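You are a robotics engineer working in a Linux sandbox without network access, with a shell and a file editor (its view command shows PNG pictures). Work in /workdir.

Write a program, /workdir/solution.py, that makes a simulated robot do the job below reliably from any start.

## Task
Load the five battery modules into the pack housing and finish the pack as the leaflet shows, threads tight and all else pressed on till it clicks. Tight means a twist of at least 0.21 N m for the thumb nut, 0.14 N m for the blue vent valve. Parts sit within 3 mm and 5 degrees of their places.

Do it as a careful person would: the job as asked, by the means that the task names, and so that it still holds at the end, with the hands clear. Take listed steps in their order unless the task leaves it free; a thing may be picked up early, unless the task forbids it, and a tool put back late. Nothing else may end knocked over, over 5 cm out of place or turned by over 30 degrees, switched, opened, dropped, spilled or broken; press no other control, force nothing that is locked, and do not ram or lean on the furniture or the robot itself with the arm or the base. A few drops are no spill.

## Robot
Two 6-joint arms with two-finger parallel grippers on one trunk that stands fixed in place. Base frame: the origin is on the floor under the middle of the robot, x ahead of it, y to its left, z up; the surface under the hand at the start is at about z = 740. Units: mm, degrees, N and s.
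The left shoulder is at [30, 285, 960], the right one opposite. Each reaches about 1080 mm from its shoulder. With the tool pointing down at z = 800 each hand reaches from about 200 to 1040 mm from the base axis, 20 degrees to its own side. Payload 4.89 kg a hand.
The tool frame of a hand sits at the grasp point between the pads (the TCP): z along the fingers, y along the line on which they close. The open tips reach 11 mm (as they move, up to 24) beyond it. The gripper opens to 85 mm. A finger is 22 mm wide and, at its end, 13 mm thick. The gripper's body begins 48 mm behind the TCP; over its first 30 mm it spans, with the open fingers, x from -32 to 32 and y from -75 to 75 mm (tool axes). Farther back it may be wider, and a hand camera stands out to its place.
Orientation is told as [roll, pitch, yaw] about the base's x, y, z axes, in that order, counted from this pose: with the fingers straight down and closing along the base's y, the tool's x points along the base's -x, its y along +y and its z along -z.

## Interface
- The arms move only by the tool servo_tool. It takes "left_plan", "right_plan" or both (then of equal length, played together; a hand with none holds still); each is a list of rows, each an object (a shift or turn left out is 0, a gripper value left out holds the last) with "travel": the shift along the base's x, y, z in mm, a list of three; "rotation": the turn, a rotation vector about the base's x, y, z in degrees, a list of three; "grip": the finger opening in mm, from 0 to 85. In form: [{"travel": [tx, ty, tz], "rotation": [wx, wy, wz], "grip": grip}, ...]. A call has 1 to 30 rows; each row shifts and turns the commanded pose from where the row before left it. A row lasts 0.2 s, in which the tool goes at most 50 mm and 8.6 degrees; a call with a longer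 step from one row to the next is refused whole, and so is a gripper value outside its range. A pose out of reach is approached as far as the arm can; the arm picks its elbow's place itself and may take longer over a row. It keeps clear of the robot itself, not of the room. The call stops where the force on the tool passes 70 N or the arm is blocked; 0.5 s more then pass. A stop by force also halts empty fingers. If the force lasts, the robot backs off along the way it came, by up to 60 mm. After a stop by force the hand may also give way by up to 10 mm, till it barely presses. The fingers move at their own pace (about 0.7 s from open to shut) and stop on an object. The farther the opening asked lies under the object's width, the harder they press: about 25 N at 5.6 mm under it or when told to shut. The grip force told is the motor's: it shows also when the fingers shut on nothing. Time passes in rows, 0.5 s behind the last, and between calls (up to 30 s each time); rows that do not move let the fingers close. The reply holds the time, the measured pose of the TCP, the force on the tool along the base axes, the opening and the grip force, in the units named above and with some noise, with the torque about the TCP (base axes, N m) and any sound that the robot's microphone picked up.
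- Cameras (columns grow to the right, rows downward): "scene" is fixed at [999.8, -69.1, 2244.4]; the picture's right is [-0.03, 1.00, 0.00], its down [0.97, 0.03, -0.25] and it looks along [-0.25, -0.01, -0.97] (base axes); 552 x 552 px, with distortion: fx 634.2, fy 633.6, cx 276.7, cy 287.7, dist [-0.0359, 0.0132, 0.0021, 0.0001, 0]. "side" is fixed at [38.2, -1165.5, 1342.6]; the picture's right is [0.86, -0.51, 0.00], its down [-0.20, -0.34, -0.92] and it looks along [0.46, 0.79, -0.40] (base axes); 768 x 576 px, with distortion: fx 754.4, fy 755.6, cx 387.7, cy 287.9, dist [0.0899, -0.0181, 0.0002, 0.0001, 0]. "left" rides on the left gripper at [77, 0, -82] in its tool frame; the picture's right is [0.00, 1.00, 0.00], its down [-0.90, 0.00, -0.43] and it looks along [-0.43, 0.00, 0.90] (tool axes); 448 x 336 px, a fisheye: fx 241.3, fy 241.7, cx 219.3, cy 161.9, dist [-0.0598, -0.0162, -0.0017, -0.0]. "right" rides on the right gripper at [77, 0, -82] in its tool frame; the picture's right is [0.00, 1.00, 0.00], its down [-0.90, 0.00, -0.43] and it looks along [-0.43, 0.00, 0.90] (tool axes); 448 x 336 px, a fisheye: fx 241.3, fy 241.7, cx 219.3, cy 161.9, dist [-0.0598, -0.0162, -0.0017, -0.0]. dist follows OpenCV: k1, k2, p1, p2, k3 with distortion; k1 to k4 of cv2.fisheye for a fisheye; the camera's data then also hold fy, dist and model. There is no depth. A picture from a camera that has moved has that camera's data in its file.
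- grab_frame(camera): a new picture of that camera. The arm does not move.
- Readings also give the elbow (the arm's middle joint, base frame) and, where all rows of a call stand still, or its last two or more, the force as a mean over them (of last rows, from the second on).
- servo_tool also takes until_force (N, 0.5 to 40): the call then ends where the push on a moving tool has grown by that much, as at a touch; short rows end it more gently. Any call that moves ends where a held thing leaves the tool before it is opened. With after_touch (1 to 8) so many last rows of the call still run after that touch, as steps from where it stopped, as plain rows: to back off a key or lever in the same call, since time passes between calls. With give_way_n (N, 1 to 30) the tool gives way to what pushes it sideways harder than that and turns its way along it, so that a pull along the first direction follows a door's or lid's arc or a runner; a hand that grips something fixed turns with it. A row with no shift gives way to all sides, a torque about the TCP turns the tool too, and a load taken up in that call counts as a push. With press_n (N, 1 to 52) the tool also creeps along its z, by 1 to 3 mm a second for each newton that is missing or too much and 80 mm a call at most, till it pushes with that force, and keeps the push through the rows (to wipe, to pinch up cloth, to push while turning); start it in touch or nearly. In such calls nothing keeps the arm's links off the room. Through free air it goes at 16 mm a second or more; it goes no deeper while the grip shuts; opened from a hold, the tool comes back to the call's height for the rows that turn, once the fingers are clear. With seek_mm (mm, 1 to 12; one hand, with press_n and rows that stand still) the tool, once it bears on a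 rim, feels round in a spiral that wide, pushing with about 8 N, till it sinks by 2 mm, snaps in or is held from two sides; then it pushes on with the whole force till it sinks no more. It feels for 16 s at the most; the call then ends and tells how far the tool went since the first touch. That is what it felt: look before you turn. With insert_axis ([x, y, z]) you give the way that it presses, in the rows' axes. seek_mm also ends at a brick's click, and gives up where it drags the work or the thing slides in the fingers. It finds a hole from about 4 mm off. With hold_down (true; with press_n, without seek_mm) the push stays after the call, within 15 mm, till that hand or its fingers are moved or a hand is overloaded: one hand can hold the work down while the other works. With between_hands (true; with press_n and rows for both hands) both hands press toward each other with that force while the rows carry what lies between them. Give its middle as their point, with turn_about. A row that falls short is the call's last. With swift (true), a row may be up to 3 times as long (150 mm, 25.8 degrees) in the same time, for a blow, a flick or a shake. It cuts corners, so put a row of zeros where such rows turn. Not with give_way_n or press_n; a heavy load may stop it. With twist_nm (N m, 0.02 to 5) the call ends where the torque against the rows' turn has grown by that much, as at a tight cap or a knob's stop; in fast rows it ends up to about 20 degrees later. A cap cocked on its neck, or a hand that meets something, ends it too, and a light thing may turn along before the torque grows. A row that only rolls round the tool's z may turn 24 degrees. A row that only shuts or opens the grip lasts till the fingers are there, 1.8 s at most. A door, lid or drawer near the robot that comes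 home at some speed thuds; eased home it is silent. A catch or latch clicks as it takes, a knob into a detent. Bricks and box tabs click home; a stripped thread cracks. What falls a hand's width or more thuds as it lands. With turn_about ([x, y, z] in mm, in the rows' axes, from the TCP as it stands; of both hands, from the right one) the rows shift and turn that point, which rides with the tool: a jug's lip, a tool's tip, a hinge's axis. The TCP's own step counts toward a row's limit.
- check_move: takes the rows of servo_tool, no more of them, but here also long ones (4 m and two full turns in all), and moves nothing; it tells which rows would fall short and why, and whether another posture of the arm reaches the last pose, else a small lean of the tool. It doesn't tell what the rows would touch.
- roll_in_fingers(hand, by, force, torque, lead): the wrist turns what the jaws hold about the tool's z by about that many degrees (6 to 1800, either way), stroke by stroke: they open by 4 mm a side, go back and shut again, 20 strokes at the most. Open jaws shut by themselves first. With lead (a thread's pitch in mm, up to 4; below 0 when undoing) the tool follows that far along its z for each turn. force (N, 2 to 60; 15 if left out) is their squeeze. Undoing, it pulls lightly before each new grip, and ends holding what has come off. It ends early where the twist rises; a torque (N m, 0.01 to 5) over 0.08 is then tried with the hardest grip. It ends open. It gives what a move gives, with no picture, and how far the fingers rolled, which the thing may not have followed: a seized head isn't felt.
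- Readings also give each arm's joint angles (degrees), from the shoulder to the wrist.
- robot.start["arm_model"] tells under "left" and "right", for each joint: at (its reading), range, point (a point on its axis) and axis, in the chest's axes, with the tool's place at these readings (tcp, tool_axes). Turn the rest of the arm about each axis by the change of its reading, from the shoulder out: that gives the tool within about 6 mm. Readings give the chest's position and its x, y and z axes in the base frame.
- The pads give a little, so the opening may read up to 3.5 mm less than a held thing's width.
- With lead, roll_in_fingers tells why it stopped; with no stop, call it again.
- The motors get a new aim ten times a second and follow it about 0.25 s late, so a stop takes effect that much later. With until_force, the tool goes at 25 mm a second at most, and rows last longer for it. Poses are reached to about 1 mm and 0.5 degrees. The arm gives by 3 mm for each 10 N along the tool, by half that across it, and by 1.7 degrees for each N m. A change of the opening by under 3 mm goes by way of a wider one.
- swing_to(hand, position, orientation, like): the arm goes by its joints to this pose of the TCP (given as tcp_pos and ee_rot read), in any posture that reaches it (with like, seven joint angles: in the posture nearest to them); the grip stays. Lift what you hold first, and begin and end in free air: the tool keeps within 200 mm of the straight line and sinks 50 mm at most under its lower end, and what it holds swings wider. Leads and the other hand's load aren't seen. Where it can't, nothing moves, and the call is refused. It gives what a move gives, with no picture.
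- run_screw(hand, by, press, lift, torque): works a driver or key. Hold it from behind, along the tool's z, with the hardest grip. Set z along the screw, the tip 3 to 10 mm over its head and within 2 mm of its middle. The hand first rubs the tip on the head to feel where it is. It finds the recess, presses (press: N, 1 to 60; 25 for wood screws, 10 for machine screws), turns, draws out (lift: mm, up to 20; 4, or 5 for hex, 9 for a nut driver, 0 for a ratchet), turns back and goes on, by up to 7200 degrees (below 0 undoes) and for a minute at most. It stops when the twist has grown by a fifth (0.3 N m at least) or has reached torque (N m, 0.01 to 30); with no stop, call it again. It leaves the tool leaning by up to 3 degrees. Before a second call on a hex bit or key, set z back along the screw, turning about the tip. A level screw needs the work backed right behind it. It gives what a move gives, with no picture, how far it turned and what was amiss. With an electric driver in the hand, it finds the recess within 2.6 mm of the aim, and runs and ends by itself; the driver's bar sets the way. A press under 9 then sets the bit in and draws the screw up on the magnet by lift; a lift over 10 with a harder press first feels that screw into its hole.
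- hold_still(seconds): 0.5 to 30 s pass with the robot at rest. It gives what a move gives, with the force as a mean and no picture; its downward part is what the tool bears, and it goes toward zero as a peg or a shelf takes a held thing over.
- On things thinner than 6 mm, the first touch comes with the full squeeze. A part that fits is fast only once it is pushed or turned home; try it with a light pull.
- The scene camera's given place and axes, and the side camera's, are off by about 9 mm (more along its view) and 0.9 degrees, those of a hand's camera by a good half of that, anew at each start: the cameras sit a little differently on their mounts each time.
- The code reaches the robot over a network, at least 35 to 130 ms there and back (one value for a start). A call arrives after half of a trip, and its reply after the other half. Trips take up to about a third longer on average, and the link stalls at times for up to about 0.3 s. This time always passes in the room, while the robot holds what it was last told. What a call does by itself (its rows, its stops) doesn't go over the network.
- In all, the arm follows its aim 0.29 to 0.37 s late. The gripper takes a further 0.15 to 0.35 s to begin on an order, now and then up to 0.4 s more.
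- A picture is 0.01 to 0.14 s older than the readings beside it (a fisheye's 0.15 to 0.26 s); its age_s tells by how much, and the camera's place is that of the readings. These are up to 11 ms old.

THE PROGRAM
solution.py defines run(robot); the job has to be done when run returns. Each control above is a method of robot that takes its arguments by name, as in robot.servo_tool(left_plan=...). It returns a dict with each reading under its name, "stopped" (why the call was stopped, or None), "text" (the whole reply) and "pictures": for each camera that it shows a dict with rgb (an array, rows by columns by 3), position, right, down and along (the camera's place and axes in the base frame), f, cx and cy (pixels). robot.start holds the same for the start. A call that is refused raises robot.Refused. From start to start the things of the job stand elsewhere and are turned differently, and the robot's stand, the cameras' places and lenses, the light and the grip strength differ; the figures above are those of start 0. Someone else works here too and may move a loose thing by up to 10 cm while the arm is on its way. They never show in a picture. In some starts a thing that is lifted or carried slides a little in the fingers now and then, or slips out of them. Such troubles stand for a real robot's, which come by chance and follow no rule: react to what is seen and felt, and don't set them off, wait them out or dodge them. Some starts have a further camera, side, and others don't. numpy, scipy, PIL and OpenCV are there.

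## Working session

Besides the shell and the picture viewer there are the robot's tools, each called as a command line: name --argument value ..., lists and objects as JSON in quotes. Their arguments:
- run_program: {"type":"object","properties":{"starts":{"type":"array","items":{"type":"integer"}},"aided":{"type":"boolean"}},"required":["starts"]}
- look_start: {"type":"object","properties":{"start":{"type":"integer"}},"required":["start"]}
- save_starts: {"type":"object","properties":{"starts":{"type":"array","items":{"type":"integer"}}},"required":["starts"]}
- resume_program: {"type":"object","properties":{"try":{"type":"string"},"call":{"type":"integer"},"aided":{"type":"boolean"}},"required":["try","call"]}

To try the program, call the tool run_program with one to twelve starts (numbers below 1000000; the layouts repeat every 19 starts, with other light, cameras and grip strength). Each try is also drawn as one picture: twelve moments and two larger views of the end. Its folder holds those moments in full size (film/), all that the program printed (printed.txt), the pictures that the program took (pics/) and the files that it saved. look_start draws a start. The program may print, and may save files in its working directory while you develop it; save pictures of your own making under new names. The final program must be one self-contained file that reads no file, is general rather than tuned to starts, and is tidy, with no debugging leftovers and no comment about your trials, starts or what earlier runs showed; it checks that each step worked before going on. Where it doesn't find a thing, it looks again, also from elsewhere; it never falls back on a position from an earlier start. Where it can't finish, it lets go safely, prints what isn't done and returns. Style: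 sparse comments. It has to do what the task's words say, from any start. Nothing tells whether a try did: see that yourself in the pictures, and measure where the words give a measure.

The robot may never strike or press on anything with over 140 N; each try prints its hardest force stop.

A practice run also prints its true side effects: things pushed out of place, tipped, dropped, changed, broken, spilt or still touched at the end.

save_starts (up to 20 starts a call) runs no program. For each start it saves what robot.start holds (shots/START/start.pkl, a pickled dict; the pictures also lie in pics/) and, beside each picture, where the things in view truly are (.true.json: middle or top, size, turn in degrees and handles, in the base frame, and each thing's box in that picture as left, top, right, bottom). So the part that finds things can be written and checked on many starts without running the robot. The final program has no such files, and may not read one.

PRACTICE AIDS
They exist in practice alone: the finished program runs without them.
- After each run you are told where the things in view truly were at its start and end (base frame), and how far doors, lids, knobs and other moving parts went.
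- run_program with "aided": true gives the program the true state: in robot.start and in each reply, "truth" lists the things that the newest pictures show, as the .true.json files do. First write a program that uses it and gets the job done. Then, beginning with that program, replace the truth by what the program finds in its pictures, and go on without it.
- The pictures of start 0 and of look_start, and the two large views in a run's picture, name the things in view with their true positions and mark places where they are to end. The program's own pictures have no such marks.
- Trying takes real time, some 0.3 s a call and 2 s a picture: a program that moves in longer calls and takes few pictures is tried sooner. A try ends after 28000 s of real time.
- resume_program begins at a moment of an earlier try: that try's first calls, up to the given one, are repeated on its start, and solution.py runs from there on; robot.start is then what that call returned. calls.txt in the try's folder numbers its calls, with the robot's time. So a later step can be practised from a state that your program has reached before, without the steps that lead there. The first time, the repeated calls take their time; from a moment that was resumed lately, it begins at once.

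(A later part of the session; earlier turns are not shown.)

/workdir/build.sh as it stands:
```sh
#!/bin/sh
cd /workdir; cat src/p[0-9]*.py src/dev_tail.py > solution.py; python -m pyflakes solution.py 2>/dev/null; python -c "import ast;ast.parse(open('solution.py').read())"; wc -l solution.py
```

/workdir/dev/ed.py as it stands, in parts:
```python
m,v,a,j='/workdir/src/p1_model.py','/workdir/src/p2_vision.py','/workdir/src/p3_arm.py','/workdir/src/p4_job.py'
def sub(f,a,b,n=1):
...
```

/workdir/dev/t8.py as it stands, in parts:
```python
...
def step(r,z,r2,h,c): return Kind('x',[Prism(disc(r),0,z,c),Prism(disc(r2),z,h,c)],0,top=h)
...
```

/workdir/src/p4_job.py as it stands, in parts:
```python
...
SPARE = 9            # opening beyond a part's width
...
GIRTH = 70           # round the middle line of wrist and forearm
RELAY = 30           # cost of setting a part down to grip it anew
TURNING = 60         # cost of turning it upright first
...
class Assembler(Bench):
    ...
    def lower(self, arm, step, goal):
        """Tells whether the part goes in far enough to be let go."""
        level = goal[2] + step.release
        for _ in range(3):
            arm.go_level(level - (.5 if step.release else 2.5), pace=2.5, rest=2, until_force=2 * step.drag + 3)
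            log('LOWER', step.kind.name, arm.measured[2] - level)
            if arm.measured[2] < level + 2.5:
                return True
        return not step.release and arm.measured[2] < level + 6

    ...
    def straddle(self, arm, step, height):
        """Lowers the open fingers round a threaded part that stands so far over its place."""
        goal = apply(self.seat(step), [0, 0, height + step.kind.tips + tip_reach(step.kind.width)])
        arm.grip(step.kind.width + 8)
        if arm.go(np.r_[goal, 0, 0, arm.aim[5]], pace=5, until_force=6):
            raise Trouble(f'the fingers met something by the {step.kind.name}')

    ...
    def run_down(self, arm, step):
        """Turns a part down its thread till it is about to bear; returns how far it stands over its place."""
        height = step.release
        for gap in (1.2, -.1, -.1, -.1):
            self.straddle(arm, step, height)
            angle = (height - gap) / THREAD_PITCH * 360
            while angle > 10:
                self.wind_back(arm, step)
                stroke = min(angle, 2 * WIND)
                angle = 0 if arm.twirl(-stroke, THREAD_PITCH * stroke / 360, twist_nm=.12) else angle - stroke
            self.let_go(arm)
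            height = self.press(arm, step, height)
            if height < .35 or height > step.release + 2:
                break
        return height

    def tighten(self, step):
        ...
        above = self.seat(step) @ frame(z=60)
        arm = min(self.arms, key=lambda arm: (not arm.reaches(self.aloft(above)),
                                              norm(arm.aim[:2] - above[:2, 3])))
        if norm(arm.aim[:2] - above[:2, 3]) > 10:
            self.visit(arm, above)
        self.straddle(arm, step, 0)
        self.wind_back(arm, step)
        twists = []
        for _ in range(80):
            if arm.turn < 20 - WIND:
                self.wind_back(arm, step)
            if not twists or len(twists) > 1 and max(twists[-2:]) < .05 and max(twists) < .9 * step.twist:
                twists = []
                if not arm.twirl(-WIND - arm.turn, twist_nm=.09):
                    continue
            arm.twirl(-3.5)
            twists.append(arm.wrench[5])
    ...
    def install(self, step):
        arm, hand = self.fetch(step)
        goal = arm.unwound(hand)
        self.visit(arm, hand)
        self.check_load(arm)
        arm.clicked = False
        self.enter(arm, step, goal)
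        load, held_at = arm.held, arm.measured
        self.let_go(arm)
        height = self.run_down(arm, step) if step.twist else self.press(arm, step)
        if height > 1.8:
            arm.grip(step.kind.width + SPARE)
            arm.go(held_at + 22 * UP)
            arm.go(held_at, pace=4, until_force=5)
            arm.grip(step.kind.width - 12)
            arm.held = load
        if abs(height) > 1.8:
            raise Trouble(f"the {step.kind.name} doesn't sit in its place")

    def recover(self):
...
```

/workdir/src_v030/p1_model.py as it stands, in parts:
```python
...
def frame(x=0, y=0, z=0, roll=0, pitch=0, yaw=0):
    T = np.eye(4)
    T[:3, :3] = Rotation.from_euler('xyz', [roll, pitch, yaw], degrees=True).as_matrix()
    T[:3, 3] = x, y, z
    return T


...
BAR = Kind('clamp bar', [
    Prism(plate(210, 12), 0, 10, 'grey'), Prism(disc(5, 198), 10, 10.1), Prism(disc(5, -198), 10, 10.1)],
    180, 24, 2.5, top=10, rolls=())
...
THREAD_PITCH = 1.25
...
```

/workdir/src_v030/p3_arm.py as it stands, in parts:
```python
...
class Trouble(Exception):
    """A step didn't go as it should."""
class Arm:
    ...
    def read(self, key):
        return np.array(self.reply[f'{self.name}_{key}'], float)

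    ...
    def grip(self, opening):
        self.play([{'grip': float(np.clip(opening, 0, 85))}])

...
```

View /workdir/runs/031_start69/film.png

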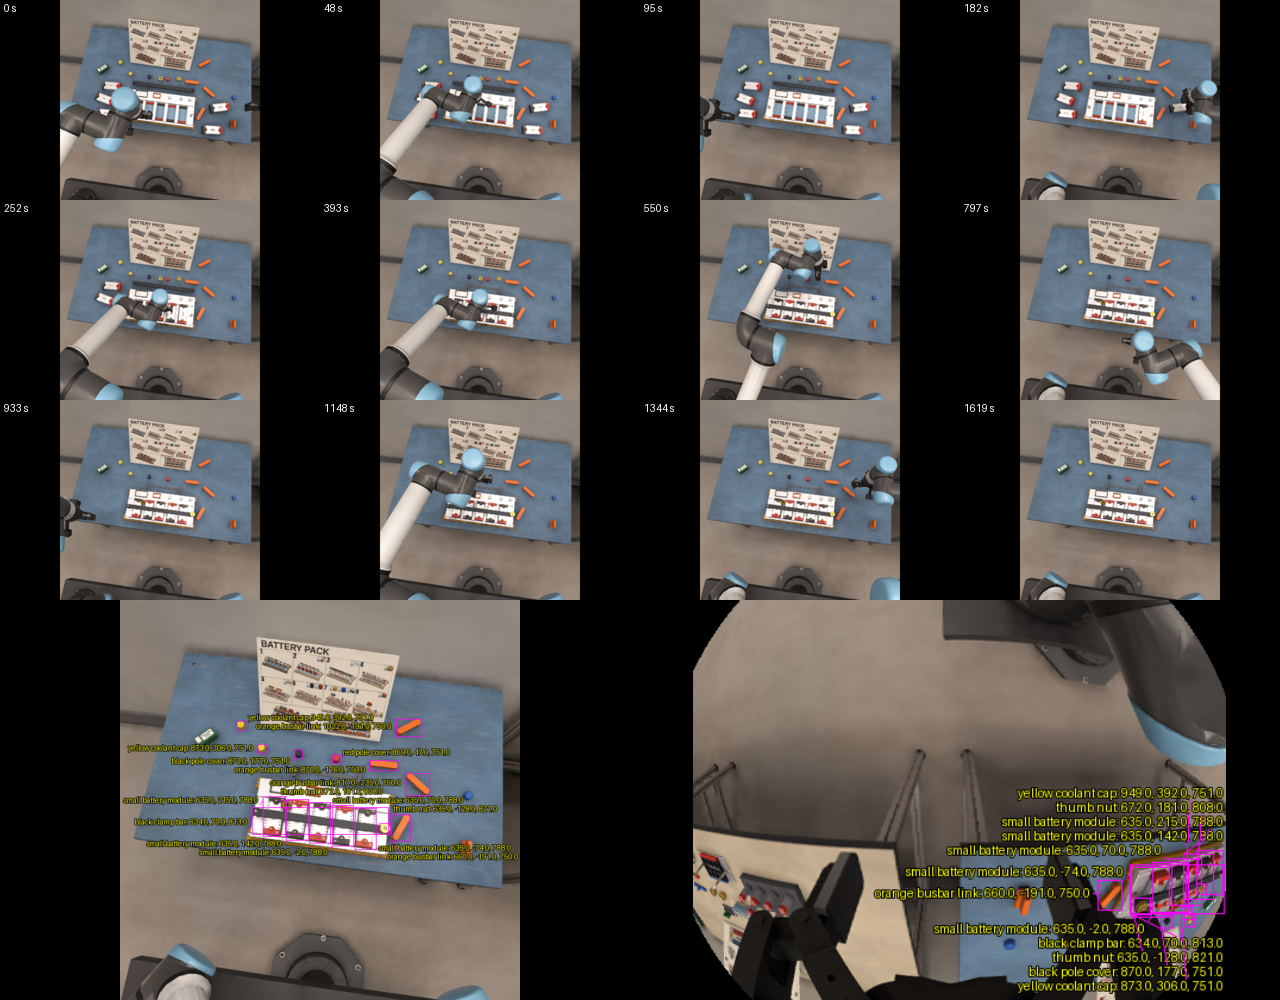

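```bash
cd /workdir; for d in runs/031_* runs/030_*; do grep -E "^PRESS" $d/log.txt | awk '{k=$2; v=$(NF-1); if (k!=p) printf " | %s", k; printf " %s", v; p=k} END {print ""}' | cut -c1-260; done
```

```text
 | module -0.1 -0.3 -0.2 -0.1 -0.3 | clamp -0.0 | thumb 1.0 -0.0 1.0 -0.1 -0.3 -0.2 -0.2 | link -0.1 0.1 -0.1 -0.0 | red -0.2 | black -0.2 | coolant 1.1 -0.1 | vent 0.6 -0.1 -0.1 | controller -0.3 | service -0.3
 | module -0.46 -0.46 -0.46 -0.26 -0.36 | clamp -0.46 | thumb 0.94 -0.26 0.64 0.14 -0.46 -0.46 -0.56 | link -0.16 -0.26 -0.06 -0.16 | red -0.36 | black -0.46 | coolant -0.26 -0.46 | vent 0.34 -0.16 | controller -0.56 | service -0.36
 | module -0.08 0.02 0.02 0.12 -0.08 | clamp 0.02 | thumb 1.02 0.12 1.22 0.02 0.02 -0.18 -0.08 | link 0.22 0.22 0.12 0.32 | red 0.02 | black 0.12 | coolant 0.12 -0.08 | vent 0.62 0.32 0.02 | controller 0.02 | service 0.22
 | module 0.02 -0.28 0.02 -0.18 -0.18 | clamp -0.28 | thumb 0.92 -0.18 1.22 -0.18 -0.48 -0.18 -0.28 | link -0.08 0.02 0.12 0.02 | red -0.08 | black -0.38 | coolant -0.18 -0.28 | vent 0.52 0.02 -0.18 | controller -0.08 | service -0.18
 | module 0.12 0.12 0.02 0.12 0.02 | clamp 0.02 | thumb 1.22 -0.18 1.12 0.22 -0.08 -0.08 0.02 | link 0.32 0.02 0.12 0.22 | red 0.02 | black 0.02 | coolant -0.08 -0.08 | vent 0.72 0.12 0.12 | controller 0.12 | service -0.18
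 | module 0.27 0.27 0.17 0.27 0.27 | clamp 0.27 | thumb 1.57 -0.13 4.17 3.17 3.47 3.37
 | module -0.5 -0.4 -0.6 -0.3 -0.5 | clamp -0.4 | thumb 0.7 -0.1 0.4 0.1 -0.6 -0.3 -0.6 | link -0.3 -0.3 -0.3 -0.5 | red -0.6 | black -0.4 | coolant 0.6 -0.4 | vent 0.1 -0.4 | controller -0.2 | service -0.4
 | module 0.06 -0.14 0.06 -0.04 0.06 | clamp -0.04 | thumb 1.36 -0.44 1.66 1.56 1.66 1.46 0.46 -0.14 -0.04 | link 0.16 0.26 0.26 0.16 | red -0.14 | black -0.04 | coolant -0.04 0.16 | vent 0.66 0.16 -0.04 | controller -0.04 | service -0.04
 | module 0.06 0.06 0.26 0.06 0.16 | clamp 0.06 | thumb 1.26 -0.34 1.26 0.26 -0.04 0.06 0.16 | link 0.56 0.36 0.16 0.26 | red 0.16 | black 0.06 | coolant -0.04 0.06 | vent 0.86 0.16 0.26 | controller 0.06 | service 0.16
 | module 0.05 -0.15 0.05 -0.15 -0.15 | clamp -0.15 | thumb 1.05 -0.35 0.95 -0.25 -0.05 -0.15 -0.25 | link 0.05 -0.05 0.05 -0.05 | red -0.15 | black -0.05 | coolant -0.25 -0.25 | vent 0.75 -0.25 -0.05 | controller -0.25 | service -0.15
 | module 0.59 0.69 0.59 0.29 0.59 | clamp 0.49 | thumb 1.79 -0.21
 | module -0.18 -0.18 -0.18 -0.18 -0.18 | clamp -0.18 | thumb 0.92 -0.18 0.92 -0.08 -0.38 -0.18 -0.48 | link 0.02 0.02 -0.18 -0.08 | red -0.18 | black -0.18 | coolant -0.08 -0.18 | vent 0.72 -0.08 -0.08 | controller -0.38 | service -0.08
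 | module -0.68 -0.48 -0.78 -0.58 -0.68 | clamp -0.78 | thumb 0.52 -0.08 0.52 0.12 -0.88 -0.58 -0.98 | link -0.48 -0.38 -0.48 -0.68 | red -0.78 | black -0.58 | coolant -0.48 -0.88 | vent 0.12 -0.58 | controller -0.68 | service -0.68
 | module -0.15 -0.25 -0.15 -0.35 -0.35 | clamp -0.25 | thumb 0.85 -0.15 0.85 -0.05 -0.45 -0.25 -0.45 | link -0.05 -0.15 0.05 -0.25 | red -0.15 | black -0.15 | coolant -0.35 -0.25 | vent 0.35 -0.15 | controller -0.25 | service -0.15
 | module -0.33 -0.23 -0.23 -0.33 -0.13 | clamp -0.23 | thumb 1.07 -0.23 0.97 -0.13 -0.53 -0.33 -0.43 | link 0.07 -0.03 -0.23 -0.03 | red -0.23 | black -0.03 | coolant -0.23 -0.33 | vent 0.37 -0.03 -0.03 | controller -0.33 | service -0.33
 | module -0.26 -0.36 -0.06 -0.26 -0.36 | clamp -0.26 | thumb 0.84 -0.06 0.84 -0.16 -0.36 -0.26 -0.46 | link -0.06 0.04 -0.06 -0.06 | red -0.36 | black -0.26 | coolant -0.26 -0.36 | vent 0.54 -0.26 -0.06 | controller -0.26 | service -0.36
 | module -0.63 -0.63 -0.43 -0.53 -0.53 | clamp -0.53 | thumb 0.77 -0.23 0.57 0.07 -0.93 -0.63 -0.73 | link -0.53 -0.43 -0.33 -0.53 | red -0.73 | black -0.53 | coolant 0.67 0.47 | vent 0.27 -0.43 | controller -0.63 | service -0.73
 | module 0.01 0.01 -0.09 -0.09 0.01 | clamp -0.19 | thumb 1.11 0.01 1.21 -0.19 -0.19 -0.19 -0.19 | link 0.11 0.01 0.21 0.11
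 | module -0.06 0.14 0.04 0.14 0.04 | clamp 0.04 | thumb 1.34 -0.06 1.34 1.24 1.34 1.34 0.24 0.14 0.34 | link 0.24 0.24 0.24 0.54 | red 0.24 | black 0.04 | coolant -0.06 0.14 | vent 0.74 -0.16 0.34 | controller -0.16 | service 0.14
 | module -0.6 -0.5 -0.6 -0.6 -0.7 | clamp -0.6 | thumb 0.6 -0.2 0.7 -0.2 -0.8 -0.5 -1.1 | link -0.3 -0.4 -0.3 -0.5 | red -0.7 | black -0.7 | coolant -0.7 0.7 | vent 0.4 -0.6 -0.6 | controller -0.6 | service -0.6

 | module -0.5 -0.3 -0.4 -0.4 -0.5 | clamp -0.5 | thumb 0.8 -0.3 0.7 -0.1 -0.6 -0.3 -0.7 | link 0.0 -0.1 -0.1 -0.3 | red -0.5 | black -0.5 | coolant -0.4 0.8 | vent 0.4 -0.3 -0.2 | controller -0.5 | service -0.5
 | module -0.35 -0.35 -0.35 -0.15 -0.05 | clamp -0.15 | thumb 0.95 0.05 1.05 0.05 -0.15 -0.15 -0.25 | link -0.05 0.15 0.05 0.25 | red -0.05 | black -0.15 | coolant -0.15 0.95 | vent 0.45 0.05 0.15 | controller -0.25 | service -0.35
 | module -0.04 -0.34 -0.14 -0.24 -0.34 | clamp -0.24 | thumb 0.76 -0.04 0.96 -0.14 -0.34 -0.04 -0.54 | link -0.04 0.06 -0.24 -0.14 | red -0.34 | black -0.04 | coolant -0.24 0.96 | vent 0.46 -0.14 -0.24 | controller -0.24 | service -0.24
```

```bash
cd /workdir; n=$(grep -n "held thing left" runs/031_start69/log.txt | head -1 | cut -d: -f1); sed -n $((n-22)),$((n+6))p runs/031_start69/log.txt | cut -c1-170; grep -h "TIGHT vent" runs/031_*/log.txt runs/030_*/log.txt | cut -c1-150
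```

```text
   #380 634.9 l 17 635.7 267.8 848.6 R 0.1 0.2 156.4 F -0.1 -0.4 0.2 M 0.01 0.02 0.01 g 38.5 0.0 
   #381 636.1 l 1 635.8 268.0 848.7 R 0.1 0.2 156.4 F -0.1 0.1 0.6 M 0.01 0.01 0.02 g 29.3 43.0 
   #382 640.0 l 16 635.2 268.6 847.2 R -0.1 0.2 -159.7 F -0.9 0.5 2.7 M 0.0 0.01 0.02 g 29.3 42.8 
   #383 641.3 l 1 635.2 268.5 847.1 R -0.1 0.2 -159.6 F 0.5 0.1 0.0 M 0.02 -0.01 0.0 g 38.4 0.0 
   #384 642.2 l 1 635.2 268.5 847.2 R -0.1 0.2 -159.7 F 0.5 0.1 0.9 M 0.01 0.02 0.0 g 38.4 0.0 
   #385 646.3 l 17 635.4 268.6 847.2 R 0.3 0.1 156.4 F 0.7 0.1 -1.0 M -0.04 -0.01 0.0 g 38.4 0.1 
   #386 647.5 l 1 635.4 268.3 847.3 R 0.4 0.1 156.3 F 0.4 -1.8 0.2 M -0.02 0.01 0.0 g 29.7 43.3 
   #387 651.4 l 16 635.1 268.3 846.7 R 0.0 0.2 -159.7 F -0.4 -0.2 0.8 M 0.06 0.02 -0.04 g 29.7 42.6 
   #388 652.9 l 1 635.0 268.2 846.7 R 0.0 0.2 -159.6 F 0.8 -0.6 0.6 M 0.01 0.0 0.01 g 38.5 0.0 
   #389 653.8 l 1 635.0 268.1 846.8 R 0.0 0.2 -159.6 F -0.1 0.3 0.2 M 0.0 -0.03 -0.02 g 38.5 0.1 
   #390 657.9 l 17 635.2 268.4 845.8 R 0.3 0.1 156.2 F -0.3 0.0 -0.2 M 0.0 -0.06 0.02 g 38.5 0.0 
   #391 659.3 l 1 635.2 268.4 846.0 R 0.3 0.1 156.2 F -1.1 -0.1 1.1 M -0.01 0.0 0.02 g 29.6 42.8 
   #392 663.2 l 16 636.1 268.8 845.5 R 0.1 -0.1 -159.9 F -0.7 -0.7 1.3 M 0.01 0.04 0.01 g 29.6 42.6 
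   #393 664.5 l 1 635.9 268.6 844.3 R 0.1 -0.1 -159.8 F -0.6 -0.8 1.4 M -0.01 0.0 0.0 g 38.5 0.1 
   #394 665.4 l 1 635.9 268.6 844.3 R 0.1 -0.1 -159.8 F 0.7 0.0 0.3 M 0.02 -0.01 -0.03 g 38.5 0.1 
   #395 669.5 l 17 635.4 268.5 845.1 R 0.2 0.1 156.3 F 0.3 -0.3 -0.6 M -0.01 -0.01 -0.01 g 38.5 0.0 
   #396 670.8 l 1 635.4 268.5 845.5 R 0.2 0.1 156.2 F -0.2 -0.4 -0.2 M 0.03 0.0 0.0 g 29.9 42.7 
   #397 674.6 l 16 634.7 268.7 844.6 R -0.1 0.1 -159.6 F -0.2 -0.3 -0.3 M 0.01 -0.02 0.02 g 29.9 42.3 
   #398 675.9 l 1 634.7 268.6 844.4 R 0.0 0.1 -159.6 F -0.8 0.0 0.0 M -0.04 -0.01 -0.01 g 38.4 0.0 
   #399 676.8 l 1 634.7 268.6 844.4 R 0.0 0.1 -159.6 F -0.2 0.4 0.0 M 0.03 -0.02 0.01 g 38.4 0.1 
   #400 680.9 l 17 623.6 271.1 841.9 R 0.9 -2.0 154.8 F -35.8 8.6 6.5 M 0.04 0.7 -0.77 g 39.5 4.2 
   #401 682.4 l 1 624.8 272.4 844.8 R 0.3 -1.4 156.4 F -34.7 11.8 10.8 M 0.15 0.44 -0.06 g 28.3 35.9 
   #402 683.9 l 14 636.2 268.0 844.6 R 0.2 -0.1 94.0 F 0.1 -0.1 1.6 M -0.01 0.02 0.0 g 18.4 0.7 stopped in row 5 (left hand): the held thing left the tool; the commanded 
TROUBLE stopped in row 5 (left hand): the held thing left the tool; the commanded pose is now the measured one
   #403 684.8 l 1 634.6 267.0 861.8 R 0.2 0.0 94.1 F -0.3 0.4 -0.8 M 0.0 0.0 0.0 g 18.4 0.1 
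   #404 688.1 l 13 720.2 98.8 1078.5 R -0.1 -7.8 -0.1 F -0.1 0.1 0.5 M 0.02 0.0 0.01 g 85.3 0.1 
   #405 689.2 l 2 720.0 99.1 1078.7 R -0.2 -7.9 0.1 F 0.3 0.8 0.2 M -0.01 0.01 -0.02 g 85.3 0.0 
   #406 view 48 left
   #407 691.9 l 7 759.2 409.3 1079.9 R -0.4 -7.9 0.0 F 0.3 -0.1 0.3 M -0.01 0.0 0.0 g 85.3 0.0 
TIGHT vent valve [0.2, 0.23]
TIGHT vent valve [0.12, 0.19, 0.23]
TIGHT vent valve [0.23, 0.4]
TIGHT vent valve [0.13, 0.2, 0.2]
TIGHT vent valve [0.16, 0.16, 0.23, 0.24]
TIGHT vent valve [0.08, 0.2, 0.22]
TIGHT vent valve [0.15, 0.2, 0.21]
TIGHT vent valve [0.1, 0.11, 0.1, 0.04, 0.11, 0.21, 0.23]
TIGHT vent valve [0.09, 0.14, 0.17, 0.17, 0.08, 0.14, 0.2, 0.23]
TIGHT vent valve [0.17, 0.22, 0.21]
TIGHT vent valve [0.1, 0.13, 0.13, 0.12, 0.2, 0.18, 0.22, 0.17, 0.22, 0.26]
TIGHT vent valve [0.1, 0.14, 0.19, 0.21]
TIGHT vent valve [0.16, 0.18, 0.25, 0.25]
TIGHT vent valve [0.23, 0.27]
TIGHT vent valve [0.11, 0.13, 0.2, 0.24]
TIGHT vent valve [0.19, 0.22]
TIGHT vent valve [0.11, 0.05, 0.02, 0.11, 0.15, 0.13, 0.19, 0.19]
TIGHT vent valve [0.18, 0.23, 0.18, 0.25, 0.25]
TIGHT vent valve [0.14, 0.11, 0.17, 0.21, 0.24]
TIGHT vent valve [0.12, 0.18, 0.14, 0.12, 0.21, 0.23]
```

```bash
cd /workdir; python - <<'E'
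p='src/p4_job.py'; s=open(p).read()
def sub(a,b):
    global s
    assert s.count(a)==1,a
    s=s.replace(a,b)
sub('''        for gap in (1.2, -.1, -.1, -.1):
            self.straddle(arm, step, height)
            angle = (height - gap) / THREAD_PITCH * 360
''','''        for _ in range(3):
            self.straddle(arm, step, height)
            angle = (height - PLAY) / THREAD_PITCH * 360
''')
sub("            if height < .35 or height > step.release + 2:","            if height < PLAY + .8 or height > step.release + 2:")
sub('''        if height > 1.8:
            arm.grip(step.kind.width + SPARE)
''','''        # A part that is on its thread can't be taken off again; tightening draws it home.
        most = max(1.8, step.twist and step.release - 2)
        if height > most:
            arm.grip(step.kind.width + SPARE)
''')
sub('''        if abs(height) > 1.8:
            raise Trouble(f"the {step.kind.name} doesn't sit in its place")
''','''        if not -1.8 < height <= most:
            raise Trouble(f"the {step.kind.name} doesn't sit in its place")
        if step.kind is BAR:
            self.housing = frame(z=height) @ self.housing
''')
sub("RELAY = 30 ","PLAY = .4            # left under a part that has been run down its thread\nRELAY = 30 ")
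sub("for _ in range(80):","for _ in range(140):")
open(p,'w').write(s)
E
./build.sh; ls dev; cat dev/mk.sh; cat dev/x4.py; cat runs/031_start69/calls.txt | sed -n 396,410p | cut -c1-150
```

```text
1618 solution.py
base0.py
base1.py
base2.py
cal1.py
cam.py
dims.py
dims2.py
drops.py
e1.py
e2.py
e3.py
ed.py
ends.py
geo.py
lint.py
mk.sh
par_cam.pkl
par_tcp.pkl
rec.py
t1.py
t10.py
t11.py
t12.py
t13.py
t14.py
t15.py
t16.py
t17.py
t18.py
t19.py
t2.py
t20.py
t21.py
t21b.py
t22.py
t3.py
t30.py
t31.py
t32.py
t33.py
t34.py
t35.py
t36.py
t37.py
t38.py
t39.py
t4.py
t5.py
t6.py
t6s.py
t7.py
t8.py
t9.py
x1.py
x2.py
x3.py
x4.py
x5.py
#!/bin/sh
cd /workdir; (cat src/p[0-9]*.py; echo "$2"; cat dev/$1; cat src/dev_tail.py) > solution.py; python -m pyflakes solution.py 2>/dev/null | grep -v redefin; wc -l solution.py


class Test(Assembler):
    def truth(self, kind):
        o = self.robot.r.grab_frame(camera='scene'); self.robot.calls += 1
        return [(t['centre'], t['yaw'], t['tilt']) for t in o.get('truth') or [] if kind.name in t['name']]
    def toss(self, step, rng):
        arm, _ = self.pick(step)
        spots = self.spots[(self.spots[:, 0] < 760) & (self.spots[:, 1] * arm.side > 250) & (abs(self.spots[:, 1]) < 520) & (self.spots[:, 0] > 540)]
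        gap = cKDTree(self.obstacles()[:, :2]).query(spots)[0]; xy = spots[np.argmax(gap)]
        for _ in range(50):
            hand = frame(*xy, self.table + 60, rng.choice([-1, 1]) * rng.uniform(*TOSS), rng.uniform(-25, 25), rng.uniform(-90, 90) + 20 * arm.side)
            if arm.reaches(self.aloft(hand, arm.held)): break
        self.visit(arm, hand)
        low = apply(arm.pose @ arm.held.pose, arm.held.kind.points)[:, 2].min()
        goal = arm.aim - (low - self.table - DROP) * UP
        if self.room(arm, frame(*goal), 85, self.obstacles()) > 10 and lowest_point(frame(*goal), 40) > self.table + 5: arm.go(goal, pace=20)
        arm.grip(85); arm.rest(8)
        self.recover()
        log('TOSSED', step.kind.name, xy, self.truth(step.kind))
def run(robot):
    global TURNING
    t = Test(robot); t.get_bearings(); rng = np.random.default_rng(int(t.housing[0, 3] + t.housing[1, 3] * 7) % 1000)
    def right(step):
        arm, _ = t.fetch(step); t.set_down(arm)
    for kind in KINDS:
        step = next(s for s in JOB if s.kind is kind)
        t.todo.sort(key=lambda s: s is not step)
        try:
            TURNING = 200; t.recover(); t.toss(step, rng); TURNING = -100
            t.examine(step)
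            if any(p.kind.roll for p in t.loose if p.kind.upright is kind):
                t.insist(right, step)
                t.clear_hands(); log('RESULT', kind.name, t.truth(kind))
                print(kind.name, 'righted')
        except Trouble as e:
            print(kind.name, 'FAILED', e)
        t.upset.discard(kind)
    t.recover(); t.clear_hands()
396 670.8 s servo_tool
397 674.6 s servo_tool
398 675.9 s servo_tool
399 676.8 s servo_tool
400 680.9 s servo_tool
401 682.4 s servo_tool
402 683.9 s servo_tool
403 684.8 s servo_tool
404 688.1 s servo_tool
405 689.2 s servo_tool
406 689.3 s grab_frame
407 691.9 s servo_tool
408 692.9 s servo_tool
409 693.0 s grab_frame
410 695.7 s servo_tool
```

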